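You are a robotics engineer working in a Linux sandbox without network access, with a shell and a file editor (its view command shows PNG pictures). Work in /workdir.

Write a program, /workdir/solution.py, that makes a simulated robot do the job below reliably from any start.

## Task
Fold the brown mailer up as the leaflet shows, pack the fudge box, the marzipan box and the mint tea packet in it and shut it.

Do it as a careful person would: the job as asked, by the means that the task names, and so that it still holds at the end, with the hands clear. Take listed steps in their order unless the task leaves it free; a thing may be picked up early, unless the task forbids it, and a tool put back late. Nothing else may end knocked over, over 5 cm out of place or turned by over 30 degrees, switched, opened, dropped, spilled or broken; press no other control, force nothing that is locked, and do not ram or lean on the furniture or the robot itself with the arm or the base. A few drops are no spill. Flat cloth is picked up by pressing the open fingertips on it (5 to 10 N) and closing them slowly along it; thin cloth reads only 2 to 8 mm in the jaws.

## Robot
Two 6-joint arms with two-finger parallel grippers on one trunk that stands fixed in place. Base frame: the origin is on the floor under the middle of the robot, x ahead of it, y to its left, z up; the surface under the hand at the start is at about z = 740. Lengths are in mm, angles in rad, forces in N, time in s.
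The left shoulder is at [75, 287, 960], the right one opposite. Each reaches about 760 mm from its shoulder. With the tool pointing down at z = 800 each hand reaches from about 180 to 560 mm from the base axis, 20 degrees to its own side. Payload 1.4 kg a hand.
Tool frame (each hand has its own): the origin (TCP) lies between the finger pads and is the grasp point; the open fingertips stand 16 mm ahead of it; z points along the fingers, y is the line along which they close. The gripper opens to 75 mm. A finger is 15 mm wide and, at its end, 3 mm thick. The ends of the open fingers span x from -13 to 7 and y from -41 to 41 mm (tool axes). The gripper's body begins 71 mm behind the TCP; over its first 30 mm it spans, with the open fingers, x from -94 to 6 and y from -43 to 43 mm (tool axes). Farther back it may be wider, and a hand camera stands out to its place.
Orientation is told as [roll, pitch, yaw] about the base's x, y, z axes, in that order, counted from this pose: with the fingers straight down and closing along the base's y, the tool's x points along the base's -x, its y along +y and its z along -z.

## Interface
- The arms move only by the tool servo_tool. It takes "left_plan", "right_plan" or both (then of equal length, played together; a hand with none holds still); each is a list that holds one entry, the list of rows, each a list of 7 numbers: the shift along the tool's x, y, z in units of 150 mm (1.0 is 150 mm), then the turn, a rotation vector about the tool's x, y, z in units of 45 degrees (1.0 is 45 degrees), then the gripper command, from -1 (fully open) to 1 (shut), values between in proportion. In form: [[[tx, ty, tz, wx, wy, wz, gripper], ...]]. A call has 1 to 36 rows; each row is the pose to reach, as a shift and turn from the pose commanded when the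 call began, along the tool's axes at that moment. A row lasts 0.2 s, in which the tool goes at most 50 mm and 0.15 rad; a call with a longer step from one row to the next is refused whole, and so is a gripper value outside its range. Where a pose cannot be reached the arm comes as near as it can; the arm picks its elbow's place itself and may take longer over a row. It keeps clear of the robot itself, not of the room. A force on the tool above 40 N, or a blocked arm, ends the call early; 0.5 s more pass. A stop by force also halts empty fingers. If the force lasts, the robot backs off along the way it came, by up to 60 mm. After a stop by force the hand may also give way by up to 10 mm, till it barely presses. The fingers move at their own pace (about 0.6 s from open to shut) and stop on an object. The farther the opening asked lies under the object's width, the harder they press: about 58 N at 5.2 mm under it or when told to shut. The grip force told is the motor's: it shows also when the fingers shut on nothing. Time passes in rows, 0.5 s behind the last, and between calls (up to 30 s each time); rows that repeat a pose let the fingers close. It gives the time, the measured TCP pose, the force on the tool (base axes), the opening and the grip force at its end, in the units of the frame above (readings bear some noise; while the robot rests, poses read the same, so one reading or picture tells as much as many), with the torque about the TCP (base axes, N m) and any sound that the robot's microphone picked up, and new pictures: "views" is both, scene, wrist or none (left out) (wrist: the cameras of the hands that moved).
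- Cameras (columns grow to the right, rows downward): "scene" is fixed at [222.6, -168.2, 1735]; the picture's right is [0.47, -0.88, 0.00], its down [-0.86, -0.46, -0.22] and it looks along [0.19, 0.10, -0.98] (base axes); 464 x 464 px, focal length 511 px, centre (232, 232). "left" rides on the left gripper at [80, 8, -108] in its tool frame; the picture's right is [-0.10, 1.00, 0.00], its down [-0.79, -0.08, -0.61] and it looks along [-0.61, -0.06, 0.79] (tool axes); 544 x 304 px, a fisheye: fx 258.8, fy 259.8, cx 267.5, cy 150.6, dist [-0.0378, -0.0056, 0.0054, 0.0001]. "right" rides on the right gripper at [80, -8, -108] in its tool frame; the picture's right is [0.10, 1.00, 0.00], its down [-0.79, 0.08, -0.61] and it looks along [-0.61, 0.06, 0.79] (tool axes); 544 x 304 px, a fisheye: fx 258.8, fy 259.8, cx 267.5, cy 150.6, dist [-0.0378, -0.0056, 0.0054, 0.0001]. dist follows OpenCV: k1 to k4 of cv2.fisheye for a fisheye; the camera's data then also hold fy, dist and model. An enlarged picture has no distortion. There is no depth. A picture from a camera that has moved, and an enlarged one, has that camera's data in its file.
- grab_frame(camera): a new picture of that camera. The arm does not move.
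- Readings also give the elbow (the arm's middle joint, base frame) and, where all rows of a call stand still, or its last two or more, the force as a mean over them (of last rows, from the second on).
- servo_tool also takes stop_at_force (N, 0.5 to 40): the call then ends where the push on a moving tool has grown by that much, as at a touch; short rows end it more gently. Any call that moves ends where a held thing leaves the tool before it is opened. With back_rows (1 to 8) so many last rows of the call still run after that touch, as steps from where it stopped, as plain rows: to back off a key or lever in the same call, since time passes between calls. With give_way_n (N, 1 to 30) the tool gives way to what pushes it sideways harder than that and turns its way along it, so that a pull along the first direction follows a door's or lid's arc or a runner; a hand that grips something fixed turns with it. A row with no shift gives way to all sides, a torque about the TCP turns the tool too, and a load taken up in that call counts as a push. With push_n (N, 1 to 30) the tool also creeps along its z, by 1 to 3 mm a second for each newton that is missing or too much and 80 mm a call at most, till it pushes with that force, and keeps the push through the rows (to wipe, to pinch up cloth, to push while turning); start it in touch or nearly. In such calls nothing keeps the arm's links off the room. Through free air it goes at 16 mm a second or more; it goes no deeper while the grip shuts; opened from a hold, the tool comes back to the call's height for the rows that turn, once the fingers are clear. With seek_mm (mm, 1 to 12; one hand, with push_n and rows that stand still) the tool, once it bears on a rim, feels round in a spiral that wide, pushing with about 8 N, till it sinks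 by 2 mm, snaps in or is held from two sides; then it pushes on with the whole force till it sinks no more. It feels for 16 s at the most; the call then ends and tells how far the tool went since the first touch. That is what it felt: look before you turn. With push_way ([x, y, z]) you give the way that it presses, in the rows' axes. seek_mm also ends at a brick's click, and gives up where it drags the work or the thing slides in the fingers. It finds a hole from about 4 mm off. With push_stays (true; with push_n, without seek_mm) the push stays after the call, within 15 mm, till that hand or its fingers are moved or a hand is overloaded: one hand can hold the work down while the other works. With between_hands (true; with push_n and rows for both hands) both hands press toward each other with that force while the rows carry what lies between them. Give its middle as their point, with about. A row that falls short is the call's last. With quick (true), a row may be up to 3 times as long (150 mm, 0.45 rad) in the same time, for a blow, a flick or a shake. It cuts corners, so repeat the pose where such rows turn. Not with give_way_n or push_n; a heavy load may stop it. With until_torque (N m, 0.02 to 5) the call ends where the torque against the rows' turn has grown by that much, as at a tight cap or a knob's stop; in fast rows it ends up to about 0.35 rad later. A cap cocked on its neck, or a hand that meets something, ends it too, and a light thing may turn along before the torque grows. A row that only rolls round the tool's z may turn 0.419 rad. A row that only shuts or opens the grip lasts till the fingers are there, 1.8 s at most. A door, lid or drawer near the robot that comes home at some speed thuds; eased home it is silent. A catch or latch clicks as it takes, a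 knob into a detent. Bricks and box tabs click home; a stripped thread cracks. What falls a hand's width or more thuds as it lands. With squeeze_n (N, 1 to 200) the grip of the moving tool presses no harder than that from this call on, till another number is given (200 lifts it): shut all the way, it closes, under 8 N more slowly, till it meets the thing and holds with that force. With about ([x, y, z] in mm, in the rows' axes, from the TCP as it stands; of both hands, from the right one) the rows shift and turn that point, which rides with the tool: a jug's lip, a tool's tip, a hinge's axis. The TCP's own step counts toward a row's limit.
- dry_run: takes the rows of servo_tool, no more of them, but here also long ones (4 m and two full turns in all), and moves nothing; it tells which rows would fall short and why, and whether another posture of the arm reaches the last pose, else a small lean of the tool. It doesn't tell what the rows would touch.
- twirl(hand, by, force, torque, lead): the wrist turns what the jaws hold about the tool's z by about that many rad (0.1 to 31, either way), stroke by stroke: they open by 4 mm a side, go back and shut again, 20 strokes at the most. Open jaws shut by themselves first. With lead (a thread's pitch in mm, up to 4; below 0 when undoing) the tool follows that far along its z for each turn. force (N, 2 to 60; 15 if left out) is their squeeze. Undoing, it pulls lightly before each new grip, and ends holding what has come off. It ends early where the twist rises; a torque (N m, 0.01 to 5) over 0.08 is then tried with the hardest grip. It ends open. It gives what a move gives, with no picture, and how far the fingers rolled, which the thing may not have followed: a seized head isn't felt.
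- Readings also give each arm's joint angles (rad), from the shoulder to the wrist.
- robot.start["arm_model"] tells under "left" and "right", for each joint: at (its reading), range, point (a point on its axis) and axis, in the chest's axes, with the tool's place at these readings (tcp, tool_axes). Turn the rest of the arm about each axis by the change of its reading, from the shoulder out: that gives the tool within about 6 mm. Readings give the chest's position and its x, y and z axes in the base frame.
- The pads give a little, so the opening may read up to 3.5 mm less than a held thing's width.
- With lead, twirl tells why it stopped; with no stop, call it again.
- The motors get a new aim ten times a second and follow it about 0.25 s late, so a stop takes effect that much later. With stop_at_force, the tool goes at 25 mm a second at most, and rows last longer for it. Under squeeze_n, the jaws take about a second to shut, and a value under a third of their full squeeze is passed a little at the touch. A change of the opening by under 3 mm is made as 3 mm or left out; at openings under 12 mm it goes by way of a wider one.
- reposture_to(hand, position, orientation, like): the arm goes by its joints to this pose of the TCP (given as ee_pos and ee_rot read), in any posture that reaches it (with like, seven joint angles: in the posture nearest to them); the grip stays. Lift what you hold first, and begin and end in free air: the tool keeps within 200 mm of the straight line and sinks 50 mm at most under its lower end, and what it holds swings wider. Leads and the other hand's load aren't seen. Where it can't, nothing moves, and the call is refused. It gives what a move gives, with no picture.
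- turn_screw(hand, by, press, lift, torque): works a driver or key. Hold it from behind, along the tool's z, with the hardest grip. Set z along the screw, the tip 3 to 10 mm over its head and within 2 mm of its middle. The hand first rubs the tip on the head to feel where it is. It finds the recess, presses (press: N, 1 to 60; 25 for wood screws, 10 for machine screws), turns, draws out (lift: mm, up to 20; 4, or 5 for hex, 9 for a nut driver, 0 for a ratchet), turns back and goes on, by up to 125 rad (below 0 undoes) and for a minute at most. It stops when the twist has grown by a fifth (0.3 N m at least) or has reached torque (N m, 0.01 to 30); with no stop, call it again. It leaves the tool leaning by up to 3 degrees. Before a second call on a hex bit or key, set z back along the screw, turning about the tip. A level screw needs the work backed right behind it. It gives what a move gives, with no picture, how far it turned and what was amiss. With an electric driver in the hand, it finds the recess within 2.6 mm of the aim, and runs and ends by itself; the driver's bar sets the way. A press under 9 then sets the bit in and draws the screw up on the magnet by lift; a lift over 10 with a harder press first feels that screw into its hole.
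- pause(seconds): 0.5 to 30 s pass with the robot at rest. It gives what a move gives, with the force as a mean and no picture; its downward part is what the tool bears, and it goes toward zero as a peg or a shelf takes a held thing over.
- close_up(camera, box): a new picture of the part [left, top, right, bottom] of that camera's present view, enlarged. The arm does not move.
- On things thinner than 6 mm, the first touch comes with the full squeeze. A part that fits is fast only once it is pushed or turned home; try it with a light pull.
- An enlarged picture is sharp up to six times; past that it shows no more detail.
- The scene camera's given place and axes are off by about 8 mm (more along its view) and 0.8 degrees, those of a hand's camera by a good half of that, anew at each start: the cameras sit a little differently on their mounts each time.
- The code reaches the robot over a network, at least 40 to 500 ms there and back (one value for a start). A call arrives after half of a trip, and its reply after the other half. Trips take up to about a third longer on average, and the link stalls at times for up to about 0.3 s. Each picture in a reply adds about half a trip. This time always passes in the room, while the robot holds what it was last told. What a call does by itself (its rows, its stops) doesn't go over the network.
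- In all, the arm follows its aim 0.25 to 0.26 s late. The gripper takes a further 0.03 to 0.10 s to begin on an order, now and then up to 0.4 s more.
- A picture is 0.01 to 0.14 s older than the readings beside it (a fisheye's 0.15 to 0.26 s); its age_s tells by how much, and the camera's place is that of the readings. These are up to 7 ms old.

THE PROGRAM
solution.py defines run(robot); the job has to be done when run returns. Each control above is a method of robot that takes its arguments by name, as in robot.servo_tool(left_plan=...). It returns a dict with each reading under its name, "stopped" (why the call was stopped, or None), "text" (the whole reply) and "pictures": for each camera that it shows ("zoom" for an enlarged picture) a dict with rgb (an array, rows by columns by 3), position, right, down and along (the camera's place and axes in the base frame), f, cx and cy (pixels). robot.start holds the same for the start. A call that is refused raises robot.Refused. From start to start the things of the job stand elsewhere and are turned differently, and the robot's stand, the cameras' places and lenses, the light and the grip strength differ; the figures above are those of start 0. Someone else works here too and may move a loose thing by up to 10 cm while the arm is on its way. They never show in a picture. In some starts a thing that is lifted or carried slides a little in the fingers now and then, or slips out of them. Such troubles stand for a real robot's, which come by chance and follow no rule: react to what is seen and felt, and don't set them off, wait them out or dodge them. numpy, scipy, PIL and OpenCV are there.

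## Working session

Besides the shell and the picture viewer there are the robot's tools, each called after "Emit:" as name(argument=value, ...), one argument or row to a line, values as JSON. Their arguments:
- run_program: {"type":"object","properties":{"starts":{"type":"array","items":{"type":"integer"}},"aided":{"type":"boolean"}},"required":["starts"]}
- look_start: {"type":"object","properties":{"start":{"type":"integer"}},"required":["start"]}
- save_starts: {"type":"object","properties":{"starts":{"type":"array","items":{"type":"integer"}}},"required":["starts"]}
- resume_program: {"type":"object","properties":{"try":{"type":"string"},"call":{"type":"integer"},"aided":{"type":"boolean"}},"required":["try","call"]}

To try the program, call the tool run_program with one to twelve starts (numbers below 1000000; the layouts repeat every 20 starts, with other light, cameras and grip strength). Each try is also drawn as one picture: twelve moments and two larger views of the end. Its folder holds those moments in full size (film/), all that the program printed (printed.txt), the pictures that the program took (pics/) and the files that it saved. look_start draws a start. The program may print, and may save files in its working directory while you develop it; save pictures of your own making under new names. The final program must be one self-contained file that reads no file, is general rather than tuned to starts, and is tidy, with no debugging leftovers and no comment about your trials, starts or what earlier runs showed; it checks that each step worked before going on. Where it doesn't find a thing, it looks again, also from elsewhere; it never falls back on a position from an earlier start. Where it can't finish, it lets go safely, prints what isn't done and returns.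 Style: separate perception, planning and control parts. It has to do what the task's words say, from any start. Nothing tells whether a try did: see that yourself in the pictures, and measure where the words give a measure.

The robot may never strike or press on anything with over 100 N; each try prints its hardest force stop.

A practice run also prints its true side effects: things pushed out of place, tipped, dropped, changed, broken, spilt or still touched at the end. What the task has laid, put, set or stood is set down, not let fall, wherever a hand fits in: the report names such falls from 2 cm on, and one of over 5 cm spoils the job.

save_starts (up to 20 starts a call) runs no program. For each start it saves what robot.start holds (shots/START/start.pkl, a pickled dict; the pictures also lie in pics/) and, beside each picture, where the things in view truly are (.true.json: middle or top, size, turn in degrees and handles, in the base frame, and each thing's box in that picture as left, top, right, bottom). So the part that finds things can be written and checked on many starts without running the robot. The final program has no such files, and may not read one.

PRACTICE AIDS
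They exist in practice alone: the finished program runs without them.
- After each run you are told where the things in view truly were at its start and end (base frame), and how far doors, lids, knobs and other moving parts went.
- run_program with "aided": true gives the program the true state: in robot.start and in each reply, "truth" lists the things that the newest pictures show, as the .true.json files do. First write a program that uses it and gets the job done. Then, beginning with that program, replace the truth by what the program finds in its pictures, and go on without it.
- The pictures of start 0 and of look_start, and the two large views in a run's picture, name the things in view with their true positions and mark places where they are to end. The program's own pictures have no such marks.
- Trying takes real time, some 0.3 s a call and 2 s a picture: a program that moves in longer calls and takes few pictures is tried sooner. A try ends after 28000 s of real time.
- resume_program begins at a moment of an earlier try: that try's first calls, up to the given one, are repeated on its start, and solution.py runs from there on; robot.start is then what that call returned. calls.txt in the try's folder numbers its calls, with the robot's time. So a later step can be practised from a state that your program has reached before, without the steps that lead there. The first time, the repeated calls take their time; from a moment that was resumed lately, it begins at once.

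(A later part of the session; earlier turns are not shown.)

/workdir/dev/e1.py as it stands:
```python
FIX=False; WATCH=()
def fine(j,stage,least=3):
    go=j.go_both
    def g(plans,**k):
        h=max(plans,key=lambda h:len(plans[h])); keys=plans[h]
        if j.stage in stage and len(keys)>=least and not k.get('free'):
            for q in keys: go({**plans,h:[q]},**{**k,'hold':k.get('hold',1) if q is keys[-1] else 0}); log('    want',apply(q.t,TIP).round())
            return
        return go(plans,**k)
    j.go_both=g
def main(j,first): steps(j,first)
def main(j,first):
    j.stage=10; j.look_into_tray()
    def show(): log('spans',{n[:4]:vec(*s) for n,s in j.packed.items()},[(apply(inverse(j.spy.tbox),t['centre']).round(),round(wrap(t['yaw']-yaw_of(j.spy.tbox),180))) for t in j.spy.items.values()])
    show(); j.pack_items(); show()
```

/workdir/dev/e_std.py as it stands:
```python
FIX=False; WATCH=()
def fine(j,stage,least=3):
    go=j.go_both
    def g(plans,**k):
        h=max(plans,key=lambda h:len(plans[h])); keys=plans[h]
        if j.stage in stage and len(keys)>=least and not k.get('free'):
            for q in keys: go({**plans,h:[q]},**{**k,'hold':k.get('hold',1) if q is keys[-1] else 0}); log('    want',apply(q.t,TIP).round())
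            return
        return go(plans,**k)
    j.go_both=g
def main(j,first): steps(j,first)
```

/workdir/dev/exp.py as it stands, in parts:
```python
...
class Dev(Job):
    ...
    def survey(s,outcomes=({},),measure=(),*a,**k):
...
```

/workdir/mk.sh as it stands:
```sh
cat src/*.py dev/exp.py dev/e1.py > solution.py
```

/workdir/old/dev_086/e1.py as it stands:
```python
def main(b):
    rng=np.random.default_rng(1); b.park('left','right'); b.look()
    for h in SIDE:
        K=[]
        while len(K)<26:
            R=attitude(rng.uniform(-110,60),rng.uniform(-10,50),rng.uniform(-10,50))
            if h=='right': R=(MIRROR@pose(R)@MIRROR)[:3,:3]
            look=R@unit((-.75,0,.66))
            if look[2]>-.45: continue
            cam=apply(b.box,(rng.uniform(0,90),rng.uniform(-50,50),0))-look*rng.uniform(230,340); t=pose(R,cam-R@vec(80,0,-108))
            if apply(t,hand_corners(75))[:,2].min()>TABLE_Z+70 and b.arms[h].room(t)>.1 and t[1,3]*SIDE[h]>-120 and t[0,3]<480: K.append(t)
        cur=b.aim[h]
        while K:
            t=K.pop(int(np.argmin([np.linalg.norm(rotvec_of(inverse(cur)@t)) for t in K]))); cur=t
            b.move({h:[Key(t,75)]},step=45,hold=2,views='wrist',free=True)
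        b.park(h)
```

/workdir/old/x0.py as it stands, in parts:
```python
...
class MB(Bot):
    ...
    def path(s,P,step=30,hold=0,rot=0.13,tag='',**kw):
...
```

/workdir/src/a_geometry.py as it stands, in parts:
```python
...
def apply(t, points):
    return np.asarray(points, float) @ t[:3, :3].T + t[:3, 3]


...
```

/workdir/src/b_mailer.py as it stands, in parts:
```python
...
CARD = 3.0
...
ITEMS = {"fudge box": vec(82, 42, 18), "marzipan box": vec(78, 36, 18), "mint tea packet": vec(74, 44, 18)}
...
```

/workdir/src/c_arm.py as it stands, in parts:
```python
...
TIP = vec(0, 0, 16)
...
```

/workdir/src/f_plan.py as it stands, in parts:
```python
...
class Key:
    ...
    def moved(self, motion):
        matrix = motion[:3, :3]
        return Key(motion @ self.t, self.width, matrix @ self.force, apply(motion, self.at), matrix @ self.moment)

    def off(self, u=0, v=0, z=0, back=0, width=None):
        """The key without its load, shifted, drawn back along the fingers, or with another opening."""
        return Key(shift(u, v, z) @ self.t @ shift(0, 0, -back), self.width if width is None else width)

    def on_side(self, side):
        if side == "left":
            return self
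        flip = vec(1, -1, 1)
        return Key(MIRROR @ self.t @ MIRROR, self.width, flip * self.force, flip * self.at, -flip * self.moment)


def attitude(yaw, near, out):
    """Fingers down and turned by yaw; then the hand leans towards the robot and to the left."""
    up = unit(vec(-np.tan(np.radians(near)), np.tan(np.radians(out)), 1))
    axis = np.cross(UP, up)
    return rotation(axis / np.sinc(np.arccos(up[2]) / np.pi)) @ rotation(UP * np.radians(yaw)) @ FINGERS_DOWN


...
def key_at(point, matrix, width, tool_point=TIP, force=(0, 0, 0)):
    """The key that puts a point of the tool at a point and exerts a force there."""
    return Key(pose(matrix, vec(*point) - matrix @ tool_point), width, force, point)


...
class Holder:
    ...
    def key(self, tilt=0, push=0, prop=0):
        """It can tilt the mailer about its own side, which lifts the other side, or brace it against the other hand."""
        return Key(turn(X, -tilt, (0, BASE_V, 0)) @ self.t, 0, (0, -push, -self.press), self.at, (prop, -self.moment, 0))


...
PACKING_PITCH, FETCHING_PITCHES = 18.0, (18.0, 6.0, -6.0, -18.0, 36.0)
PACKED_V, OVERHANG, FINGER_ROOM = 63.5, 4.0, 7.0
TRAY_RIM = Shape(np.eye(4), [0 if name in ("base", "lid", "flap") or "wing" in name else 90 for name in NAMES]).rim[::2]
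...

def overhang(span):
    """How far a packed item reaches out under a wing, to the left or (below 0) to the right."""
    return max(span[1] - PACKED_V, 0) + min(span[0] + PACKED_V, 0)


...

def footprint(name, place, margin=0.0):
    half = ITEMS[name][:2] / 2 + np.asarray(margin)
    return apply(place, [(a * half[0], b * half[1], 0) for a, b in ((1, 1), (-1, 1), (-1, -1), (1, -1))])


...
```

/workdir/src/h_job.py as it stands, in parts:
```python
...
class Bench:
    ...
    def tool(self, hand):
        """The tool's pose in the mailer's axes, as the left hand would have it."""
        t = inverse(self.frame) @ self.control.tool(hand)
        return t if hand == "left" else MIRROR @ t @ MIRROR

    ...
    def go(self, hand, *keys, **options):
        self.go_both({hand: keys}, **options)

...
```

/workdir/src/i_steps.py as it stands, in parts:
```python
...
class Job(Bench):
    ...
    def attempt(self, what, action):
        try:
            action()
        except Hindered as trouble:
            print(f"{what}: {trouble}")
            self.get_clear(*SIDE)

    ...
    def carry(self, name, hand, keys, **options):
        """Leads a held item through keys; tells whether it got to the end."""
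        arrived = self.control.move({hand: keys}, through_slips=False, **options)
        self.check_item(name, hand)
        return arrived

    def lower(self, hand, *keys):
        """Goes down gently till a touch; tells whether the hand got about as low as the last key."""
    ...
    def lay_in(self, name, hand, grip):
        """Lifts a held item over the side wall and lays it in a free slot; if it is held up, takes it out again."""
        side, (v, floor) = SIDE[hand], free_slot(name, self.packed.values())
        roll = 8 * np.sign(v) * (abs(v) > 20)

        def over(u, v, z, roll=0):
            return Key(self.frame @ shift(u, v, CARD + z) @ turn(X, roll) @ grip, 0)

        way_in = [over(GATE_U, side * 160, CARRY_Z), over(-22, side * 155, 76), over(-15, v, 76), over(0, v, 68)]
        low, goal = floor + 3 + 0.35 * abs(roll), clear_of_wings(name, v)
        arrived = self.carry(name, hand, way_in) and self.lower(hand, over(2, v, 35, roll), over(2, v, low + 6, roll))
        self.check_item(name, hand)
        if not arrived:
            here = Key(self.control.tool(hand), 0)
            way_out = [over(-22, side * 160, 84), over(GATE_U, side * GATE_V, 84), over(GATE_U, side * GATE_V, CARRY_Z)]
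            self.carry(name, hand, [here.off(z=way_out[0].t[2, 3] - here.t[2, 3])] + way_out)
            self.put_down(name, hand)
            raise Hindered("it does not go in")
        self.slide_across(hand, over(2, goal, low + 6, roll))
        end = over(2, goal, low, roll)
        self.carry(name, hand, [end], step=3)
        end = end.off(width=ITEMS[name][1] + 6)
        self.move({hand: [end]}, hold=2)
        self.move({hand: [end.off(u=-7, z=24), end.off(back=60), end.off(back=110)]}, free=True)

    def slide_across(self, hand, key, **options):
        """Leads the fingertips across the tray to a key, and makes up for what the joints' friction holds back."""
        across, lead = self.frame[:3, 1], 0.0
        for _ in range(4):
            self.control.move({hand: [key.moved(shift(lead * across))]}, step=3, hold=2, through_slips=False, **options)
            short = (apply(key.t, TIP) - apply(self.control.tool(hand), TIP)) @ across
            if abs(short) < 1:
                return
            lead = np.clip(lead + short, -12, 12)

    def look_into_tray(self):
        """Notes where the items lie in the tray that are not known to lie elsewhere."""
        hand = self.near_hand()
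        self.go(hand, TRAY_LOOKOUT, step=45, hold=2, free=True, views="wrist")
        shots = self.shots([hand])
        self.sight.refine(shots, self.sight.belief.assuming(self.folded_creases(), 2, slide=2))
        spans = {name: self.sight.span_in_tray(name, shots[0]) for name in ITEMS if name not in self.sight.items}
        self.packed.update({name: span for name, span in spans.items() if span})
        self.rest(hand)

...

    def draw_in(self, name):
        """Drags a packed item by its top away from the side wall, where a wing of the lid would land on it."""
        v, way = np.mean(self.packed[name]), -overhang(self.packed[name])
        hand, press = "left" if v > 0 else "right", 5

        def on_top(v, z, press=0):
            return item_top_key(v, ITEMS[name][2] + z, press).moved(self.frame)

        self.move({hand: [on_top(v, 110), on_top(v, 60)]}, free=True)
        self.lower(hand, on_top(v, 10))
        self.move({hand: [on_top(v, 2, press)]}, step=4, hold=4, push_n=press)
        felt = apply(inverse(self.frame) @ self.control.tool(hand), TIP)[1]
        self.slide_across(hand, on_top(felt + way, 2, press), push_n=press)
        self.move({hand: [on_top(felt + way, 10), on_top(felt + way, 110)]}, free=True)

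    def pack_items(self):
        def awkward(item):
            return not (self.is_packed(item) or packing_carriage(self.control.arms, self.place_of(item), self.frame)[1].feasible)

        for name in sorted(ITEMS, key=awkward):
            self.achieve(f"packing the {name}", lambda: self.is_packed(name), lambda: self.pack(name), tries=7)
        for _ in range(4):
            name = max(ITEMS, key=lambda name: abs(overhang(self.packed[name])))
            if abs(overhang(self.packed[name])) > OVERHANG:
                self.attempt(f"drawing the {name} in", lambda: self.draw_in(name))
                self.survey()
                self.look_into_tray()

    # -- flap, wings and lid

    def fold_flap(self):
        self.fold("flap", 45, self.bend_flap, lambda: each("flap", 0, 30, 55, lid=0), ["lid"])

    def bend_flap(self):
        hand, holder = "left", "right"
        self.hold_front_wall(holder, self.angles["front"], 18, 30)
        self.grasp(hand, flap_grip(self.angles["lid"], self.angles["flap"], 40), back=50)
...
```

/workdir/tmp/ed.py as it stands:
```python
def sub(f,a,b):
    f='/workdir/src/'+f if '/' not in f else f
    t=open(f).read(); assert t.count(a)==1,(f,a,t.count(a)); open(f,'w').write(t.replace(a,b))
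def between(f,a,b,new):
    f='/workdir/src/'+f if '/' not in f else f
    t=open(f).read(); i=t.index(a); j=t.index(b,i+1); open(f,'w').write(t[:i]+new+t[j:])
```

Emit:
resume_program(
  try="157_start43",
  call=271,
  aided=true,
)

```text
start 43: the program ran to its end; ended at 889 s after 35 calls; force stops 0; side effects: none; picture: runs/158_start43/film.png
truly, at the start (base frame, mm): brown mailer middle [354.0, 169.0, 741.0], turned -89.0 degrees; fudge box middle [526.0, 356.0, 749.0], turned -118.0 degrees; brown mailer inside top [358.0, 169.0, 743.0], turned -89.0 degrees; marzipan box middle [283.0, -158.0, 749.0], turned 78.0 degrees; mint tea packet middle [540.0, -65.0, 749.0], turned 156.0 degrees; brown mailer right inner wall middle [359.0, -25.0, 741.0], turned to 0.0 degrees (shut 90.0, open 0.0); brown mailer right front ear middle [268.0, 51.0, 741.0], turned to -0.0 degrees (shut 90.0, open 0.0); brown mailer right wall top middle [358.0, 9.0, 741.0], turned to 0.0 degrees (shut 90.0, open 0.0); brown mailer right outer wall middle [357.0, 44.0, 741.0], turned to -0.0 degrees (shut 90.0, open 0.0); brown mailer left front ear middle [262.0, 283.0, 741.0], turned to -0.0 degrees (shut 90.0, open 0.0); brown mailer left outer wall middle [351.0, 294.0, 741.0], turned to -0.0 degrees (shut 90.0, open 0.0); brown mailer left wall top middle [350.0, 329.0, 741.0], turned to 0.0 degrees (shut 90.0, open 0.0); brown mailer front wall middle [264.0, 167.0, 741.0], turned to 0.0 degrees (shut 90.0, open 0.0); brown mailer right back ear middle [446.0, 55.0, 741.0], turned to 0.0 degrees (shut 90.0, open 0.0); brown mailer left inner wall middle [349.0, 363.0, 741.0], turned to 0.0 degrees (shut 90.0, open 0.0); brown mailer left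 back ear middle [440.0, 287.0, 741.0], turned to 0.0 degrees (shut 90.0, open 0.0)
truly, at the end (base frame, mm): brown mailer middle [395.0, 130.0, 741.0], turned -91.0 degrees; fudge box middle [393.0, 173.0, 752.0], turned 178.0 degrees; brown mailer inside top [399.0, 130.0, 743.0], turned -91.0 degrees; marzipan box middle [393.0, 134.0, 752.0], turned -3.0 degrees; mint tea packet middle [396.0, 84.0, 752.0], turned 179.0 degrees; brown mailer right lid wing middle [456.0, 24.0, 863.0], turned to -1.3 degrees (shut 90.0, open 0.0); brown mailer left lid wing middle [458.0, 235.0, 863.0], turned to 0.1 degrees (shut 90.0, open 0.0); brown mailer left wall top middle [396.0, 221.0, 805.0], turned to 79.7 degrees (shut 90.0, open 0.0); brown mailer right wall top middle [394.0, 40.0, 805.0], turned to 80.3 degrees (shut 90.0, open 0.0); brown mailer left outer wall middle [396.0, 224.0, 773.0], turned to 89.6 degrees (shut 90.0, open 0.0); brown mailer right outer wall middle [394.0, 37.0, 773.0], turned to 89.6 degrees (shut 90.0, open 0.0); brown mailer left inner wall middle [396.0, 217.0, 775.0], turned to 99.6 degrees (shut 90.0, open 0.0); brown mailer right inner wall middle [394.0, 44.0, 775.0], turned to 98.9 degrees (shut 90.0, open 0.0); long slat middle [411.0, -253.0, 770.0], turned -180.0 degrees; brown mailer tuck flap middle [459.0, 129.0, 947.0], turned to -0.0 degrees (shut 90.0, open 0.0); brown mailer lid middle [456.0, 130.0, 862.0], turned to -1.3 degrees (shut 90.0, open 0.0)
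truly, parts that move: brown mailer right inner wall turns from 90 (shut) to 0 (open) degrees: 0 at the start, 0 to 106.2 on the way, 98.9 at the end; brown mailer right front ear turns from 90 (shut) to 0 (open) degrees: -0 at the start, -16.5 to 142.1 on the way, 89.5 at the end; brown mailer right wall top turns from 90 (shut) to 0 (open) degrees: 0 at the start, 0 to 99.2 on the way, 80.3 at the end; brown mailer right outer wall turns from 90 (shut) to 0 (open) degrees: -0 at the start, -0 to 90.4 on the way, 89.6 at the end; brown mailer left front ear turns from 90 (shut) to 0 (open) degrees: -0 at the start, -16.5 to 143.8 on the way, 89.5 at the end; brown mailer left outer wall turns from 90 (shut) to 0 (open) degrees: -0 at the start, -0 to 90.4 on the way, 89.6 at the end; brown mailer left wall top turns from 90 (shut) to 0 (open) degrees: 0 at the start, 0 to 82 on the way, 79.7 at the end; brown mailer front wall turns from 90 (shut) to 0 (open) degrees: 0 at the start, 0 to 143.8 on the way, 89.4 at the end
```

```bash
cd /workdir; cut -c1-230 runs/158*/log.txt
```

```text
resume 0.7 157_start43/st stage 10
#807.9 L[-33.   9. 122.] F[-4.  3. -2.] w75   M[395. 130.]-1 
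#810.8 L[-62. 210. 174.] F[-6. -2. -1.] w75    
spans {'fudg': array([22.6, 64.7]), 'marz': array([-15.6,  20.6]), 'mint': array([-68.6, -23. ])} [(array([-3., 43., 12.]), -1), (array([-2.,  4., 12.]), -2), (array([  2., -47.,  12.]), 0)]
#813.8 R[ -9. -46.  85.] F[-2. -3.  2.] w0    
#817.1 R[-10. -45.  30.] F[-1. -0.  2.] w0    
#819.7 R[-11. -46.  24.] F[-5. -7.  6.] w0    
#821.5 R[-11. -46.  23.] F[ -6. -10.   6.] w0    
#823.2 R[-12. -44.  24.] F[ -6. -10.   7.] w0    
#825.0 R[-13. -44.  24.] F[ -7. -11.   6.] w0    
#826.5 R[-13. -43.  23.] F[ -5. -11.   6.] w0    
#828.7 R[ -6. -41. 127.] F[-1. -2. -2.] w0    
#831.0 L[-61. 210. 174.] F[-2. -1.  1.] w75 R[ -59. -213.  171.] F[ 5.  4. -0.] w75    
SURVEY n2 sh0.95  d[-2.  1.]0.7 
#834.1 L[-32.   6. 123.] F[ 2. -1.  1.] w75    
#836.9 L[-63. 210. 173.] F[-5. -2. -1.] w75    
HARD r 0.01 ('draw_in', 2135)
#839.9 R[ -9. -45.  83.] F[0. 1. 2.] w0    
#843.3 R[-11. -45.  30.] F[-1.  0.  3.] w0    
#845.8 R[-11. -47.  23.] F[-7. -9.  8.] w0    
#847.6 R[-13. -46.  23.] F[ -6. -10.   7.] w0    
#849.4 R[-13. -45.  23.] F[-7. -9.  8.] w0    
#851.2 R[-13. -44.  23.] F[-3. -6.  7.] w0    
#852.8 R[-13. -44.  23.] F[ -6. -10.   7.] w0    
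#855.1 R[ -8. -43. 129.] F[5. 7. 0.] w0    
#857.5 L[-62. 210. 173.] F[-2. -1. -1.] w75 R[ -60. -212.  171.] F[6. 3. 1.] w74    
SURVEY n2 sh0.94  d[-3.  1.]0.7 
#860.5 L[-34.   9. 124.] F[-5.  3. -1.] w75    
#863.4 L[-63. 210. 171.] F[-5. -3. -1.] w75    
HARD r 0.01 ('draw_in', 2135)
#866.4 R[-10. -45.  82.] F[-4. -6. -1.] w0    
#869.6 R[-10. -44.  32.] F[-0. -1.  3.] w0    
#872.2 R[-10. -46.  23.] F[-6. -8.  6.] w0    
#873.9 R[-11. -45.  23.] F[5. 7. 9.] w0    
#875.7 R[-12. -44.  23.] F[ 0. -1.  8.] w0    
#877.2 R[-12. -43.  23.] F[ -7. -10.   6.] w0    
#878.8 R[-13. -43.  23.] F[ -6. -11.   7.] w0    
#881.0 R[ -6. -40. 128.] F[-1. -1. -3.] w0    
#883.4 L[-63. 210. 171.] F[-1. -0. -0.] w75 R[ -58. -211.  174.] F[6. 3. 0.] w75    
SURVEY n2 sh0.93  d[-2.  1.]0.7 
#886.3 L[-34.   8. 122.] F[-5.  5. -0.] w75    
#889.2 L[-62. 209. 172.] F[-5. -2. -1.] w75    
spans {'fudg': array([22.4, 64.7]), 'marz': array([-15.8,  20.5]), 'mint': array([-67.3, -22.3])} [(array([-3., 43., 12.]), -1), (array([-2.,  4., 12.]), -2), (array([  2., -46.,  12.]), 0)]
END stage 10 cpu 1 calls 35 {'Rin': 99, 'Rfe': 90, 'Rtop': 80, 'Rout': 90, 'Lfe': 90, 'Lout': 90, 'Ltop': 80, 'front': 89, 'Rbe': 90, 'Lin': 100, 'Lbe': 90, 'back': 89, 'Lwing': 0, 'Rwing': -1, 'lid': -1, 'flap': 0}
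```

```bash
cd /workdir; python3 - <<'EOF'
import sys; sys.path.insert(0,'tmp')
from ed import *
f='src/i_steps.py'
sub(f,'''        self.slide_across(hand, over(2, goal, low + 6, roll))
        end = over(2, goal, low, roll)
        self.carry(name, hand, [end], step=3)
''','''        end = over(2, goal, low, roll)
        self.carry(name, hand, [over(2, goal, low + 6, roll)] * 3 + [end], step=3)
''')
between(f,'    def slide_across(self','    def look_into_tray','')
between(f,'    def draw_in(self','    def pack_items','''    def push_in(self, hand):
        """Pushes the packed items away from a side wall, where a wing of the lid would land on them."""
        beside, lead = beside_items_key(SLOT_V), 0
        self.go(hand, beside.off(back=130), beside.off(back=70), free=True)
        self.lower(hand, *(key.on_side(hand).moved(self.frame) for key in (beside.off(back=25), beside)))
        height = max(apply(self.tool(hand), TIP)[2] - beside.at[2], 0)
        for _ in range(5):
            self.go(hand, beside_items_key(PUSHED_V - lead).off(z=height), step=3, hold=2)
            short = apply(self.tool(hand), TIP)[1] - PUSHED_V
            if short < 1:
                break
            lead = min(lead + short, 25)
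        self.go(hand, beside_items_key(PUSHED_V + 3).off(z=height), beside.off(back=70), beside.off(back=130), free=True)

    def clear_sides(self):
        for _ in range(4):
            edge = max((edge for span in self.packed.values() for edge in span), key=abs)
            if abs(edge) < PACKED_V + 2.5:
                return
            self.attempt("pushing the items together", lambda: self.push_in("left" if edge > 0 else "right"))
            self.survey()
            self.look_into_tray()

''')
between(f,'''        for _ in range(4):
            name = max(ITEMS''','    # -- flap, wings','''        self.clear_sides()

''')
f='src/f_plan.py'
sub(f,'PACKED_V, OVERHANG, FINGER_ROOM = 63.5, 4.0, 7.0','PACKED_V, FINGER_ROOM, SLOT_V, PUSHED_V = 63.5, 7.0, 78.0, 68.0')
between(f,'def overhang(span)','def footprint(name','''def beside_items_key(v):
    """Shut fingertips low in the tray near its side wall, with the hand leaning away from that."""
    return key_at((-10, v, CARD + 8), attitude(0, 22, -14), 0)


''')
EOF
sh mk.sh
```

```text
(no output)
```

Emit:
resume_program(
  try="157_start43",
  call=271,
  aided=true,
)

```text
start 43: the program ran to its end; ended at 831 s after 9 calls; force stops 0; side effects: none; picture: runs/159_start43/film.png
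truly, at the start (base frame, mm): brown mailer middle [354.0, 169.0, 741.0], turned -89.0 degrees; fudge box middle [526.0, 356.0, 749.0], turned -118.0 degrees; brown mailer inside top [358.0, 169.0, 743.0], turned -89.0 degrees; marzipan box middle [283.0, -158.0, 749.0], turned 78.0 degrees; mint tea packet middle [540.0, -65.0, 749.0], turned 156.0 degrees; brown mailer right inner wall middle [359.0, -25.0, 741.0], turned to 0.0 degrees (shut 90.0, open 0.0); brown mailer right front ear middle [268.0, 51.0, 741.0], turned to -0.0 degrees (shut 90.0, open 0.0); brown mailer right wall top middle [358.0, 9.0, 741.0], turned to 0.0 degrees (shut 90.0, open 0.0); brown mailer right outer wall middle [357.0, 44.0, 741.0], turned to -0.0 degrees (shut 90.0, open 0.0); brown mailer left front ear middle [262.0, 283.0, 741.0], turned to -0.0 degrees (shut 90.0, open 0.0); brown mailer left outer wall middle [351.0, 294.0, 741.0], turned to -0.0 degrees (shut 90.0, open 0.0); brown mailer left wall top middle [350.0, 329.0, 741.0], turned to 0.0 degrees (shut 90.0, open 0.0); brown mailer front wall middle [264.0, 167.0, 741.0], turned to 0.0 degrees (shut 90.0, open 0.0); brown mailer right back ear middle [446.0, 55.0, 741.0], turned to 0.0 degrees (shut 90.0, open 0.0); brown mailer left inner wall middle [349.0, 363.0, 741.0], turned to 0.0 degrees (shut 90.0, open 0.0); brown mailer left back ear middle [440.0, 287.0, 741.0], turned to 0.0 degrees (shut 90.0, open 0.0)
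truly, at the end (base frame, mm): brown mailer middle [395.0, 130.0, 741.0], turned -91.0 degrees; fudge box middle [393.0, 173.0, 752.0], turned 178.0 degrees; brown mailer inside top [399.0, 130.0, 743.0], turned -91.0 degrees; marzipan box middle [393.0, 134.0, 752.0], turned -3.0 degrees; mint tea packet middle [399.0, 88.0, 752.0], turned 177.0 degrees; brown mailer right lid wing middle [456.0, 24.0, 863.0], turned to -1.3 degrees (shut 90.0, open 0.0); brown mailer left lid wing middle [458.0, 235.0, 863.0], turned to 0.1 degrees (shut 90.0, open 0.0); brown mailer left wall top middle [396.0, 221.0, 805.0], turned to 79.7 degrees (shut 90.0, open 0.0); brown mailer right wall top middle [394.0, 40.0, 805.0], turned to 80.3 degrees (shut 90.0, open 0.0); brown mailer left outer wall middle [396.0, 224.0, 773.0], turned to 89.6 degrees (shut 90.0, open 0.0); brown mailer right outer wall middle [394.0, 37.0, 773.0], turned to 89.6 degrees (shut 90.0, open 0.0); brown mailer left inner wall middle [396.0, 217.0, 775.0], turned to 99.6 degrees (shut 90.0, open 0.0); brown mailer right inner wall middle [394.0, 44.0, 775.0], turned to 98.9 degrees (shut 90.0, open 0.0); long slat middle [411.0, -253.0, 770.0], turned -180.0 degrees; brown mailer tuck flap middle [460.0, 129.0, 947.0], turned to -0.0 degrees (shut 90.0, open 0.0); brown mailer lid middle [457.0, 130.0, 862.0], turned to -1.3 degrees (shut 90.0, open 0.0)
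truly, parts that move: brown mailer right inner wall turns from 90 (shut) to 0 (open) degrees: 0 at the start, 0 to 98.9 on the way, 98.9 at the end; brown mailer right front ear turns from 90 (shut) to 0 (open) degrees: -0 at the start, -0 to -0 on the way, -0 at the end; brown mailer right wall top turns from 90 (shut) to 0 (open) degrees: 0 at the start, 0 to 80.3 on the way, 80.3 at the end; brown mailer right outer wall turns from 90 (shut) to 0 (open) degrees: -0 at the start, -0 to 89.6 on the way, 89.6 at the end; brown mailer left front ear turns from 90 (shut) to 0 (open) degrees: -0 at the start, -0 to -0 on the way, -0 at the end; brown mailer left outer wall turns from 90 (shut) to 0 (open) degrees: -0 at the start, -0 to 89.6 on the way, 89.6 at the end; brown mailer left wall top turns from 90 (shut) to 0 (open) degrees: 0 at the start, 0 to 79.7 on the way, 79.7 at the end; brown mailer front wall turns from 90 (shut) to 0 (open) degrees: 0 at the start, 0 to 89.3 on the way, 89.3 at the end
```

```bash
cd /workdir; cut -c1-230 runs/159*/log.txt
```

```text
resume 0.7 157_start43/st stage 10
#807.9 L[-34.   9. 123.] F[-4.  3. -1.] w75   M[395. 130.]-1 
#810.8 L[-60. 210. 175.] F[-5. -2. -2.] w75    
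spans {'fudg': array([22.5, 64.7]), 'marz': array([-15.7,  20.5]), 'mint': array([-68.5, -23.1])} [(array([-3., 43., 12.]), -1), (array([-2.,  4., 12.]), -2), (array([  2., -47.,  12.]), 0)]
#813.6 R[-38. -62.  75.] F[0. 1. 2.] w0    
#817.6 R[-11. -77.  12.] F[-0. -0.  2.] w0    
#819.8 R[ -9. -67.  13.] F[ -5. -10.   3.] w0    
#822.1 R[-55. -48. 125.] F[-1.  1. -2.] w0    
#824.7 L[-62. 209. 174.] F[2. 1. 2.] w75 R[ -59. -212.  171.] F[ 0. -2. -1.] w75    
SURVEY n2 sh0.93  d[-4.  1.]0.9 
#827.9 L[-34.   8. 123.] F[-4.  1. -1.] w75    
#830.8 L[-60. 208. 172.] F[-6. -2. -2.] w75    
spans {'fudg': array([22.4, 64.5]), 'marz': array([-15.7,  20.5]), 'mint': array([-62.5, -17.9])} [(array([-3., 43., 12.]), -1), (array([-2.,  4., 12.]), -2), (array([  5., -42.,  12.]), -2)]
END stage 10 cpu 0 calls 9 {'Rin': 99, 'Rfe': 90, 'Rtop': 80, 'Rout': 90, 'Lfe': 90, 'Lout': 90, 'Ltop': 80, 'front': 89, 'Rbe': 90, 'Lin': 100, 'Lbe': 90, 'back': 89, 'Lwing': 0, 'Rwing': -1, 'lid': -1, 'flap': 0}
```

```bash
cd /workdir; cp dev/e_std.py dev/e1.py; sh mk.sh; cat > s2 <<'EOF'
#!/bin/bash
/workdir/sm $1 | sed -e 's/EASED [lr] [-0-9.]* [a-z_]* [0-9]*//g' -e "s/HARD [lr] [-0-9.]* ('[a-z_]*', [0-9]*)//g" -e "s/packed? \([a-z]*\) \[[^]]*\] ([^)]*)[^)]*)/\1/g" -e 's/^END stage.*//' -e 's/shut? -[0-9.]*~[0-9.]* sh[0-9.]* [-0-9.]*//' | tr -s ' ' | grep -v '^$' | cut -c1-${2:-800}
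EOF
chmod +x s2
```

```text
(no output)
```

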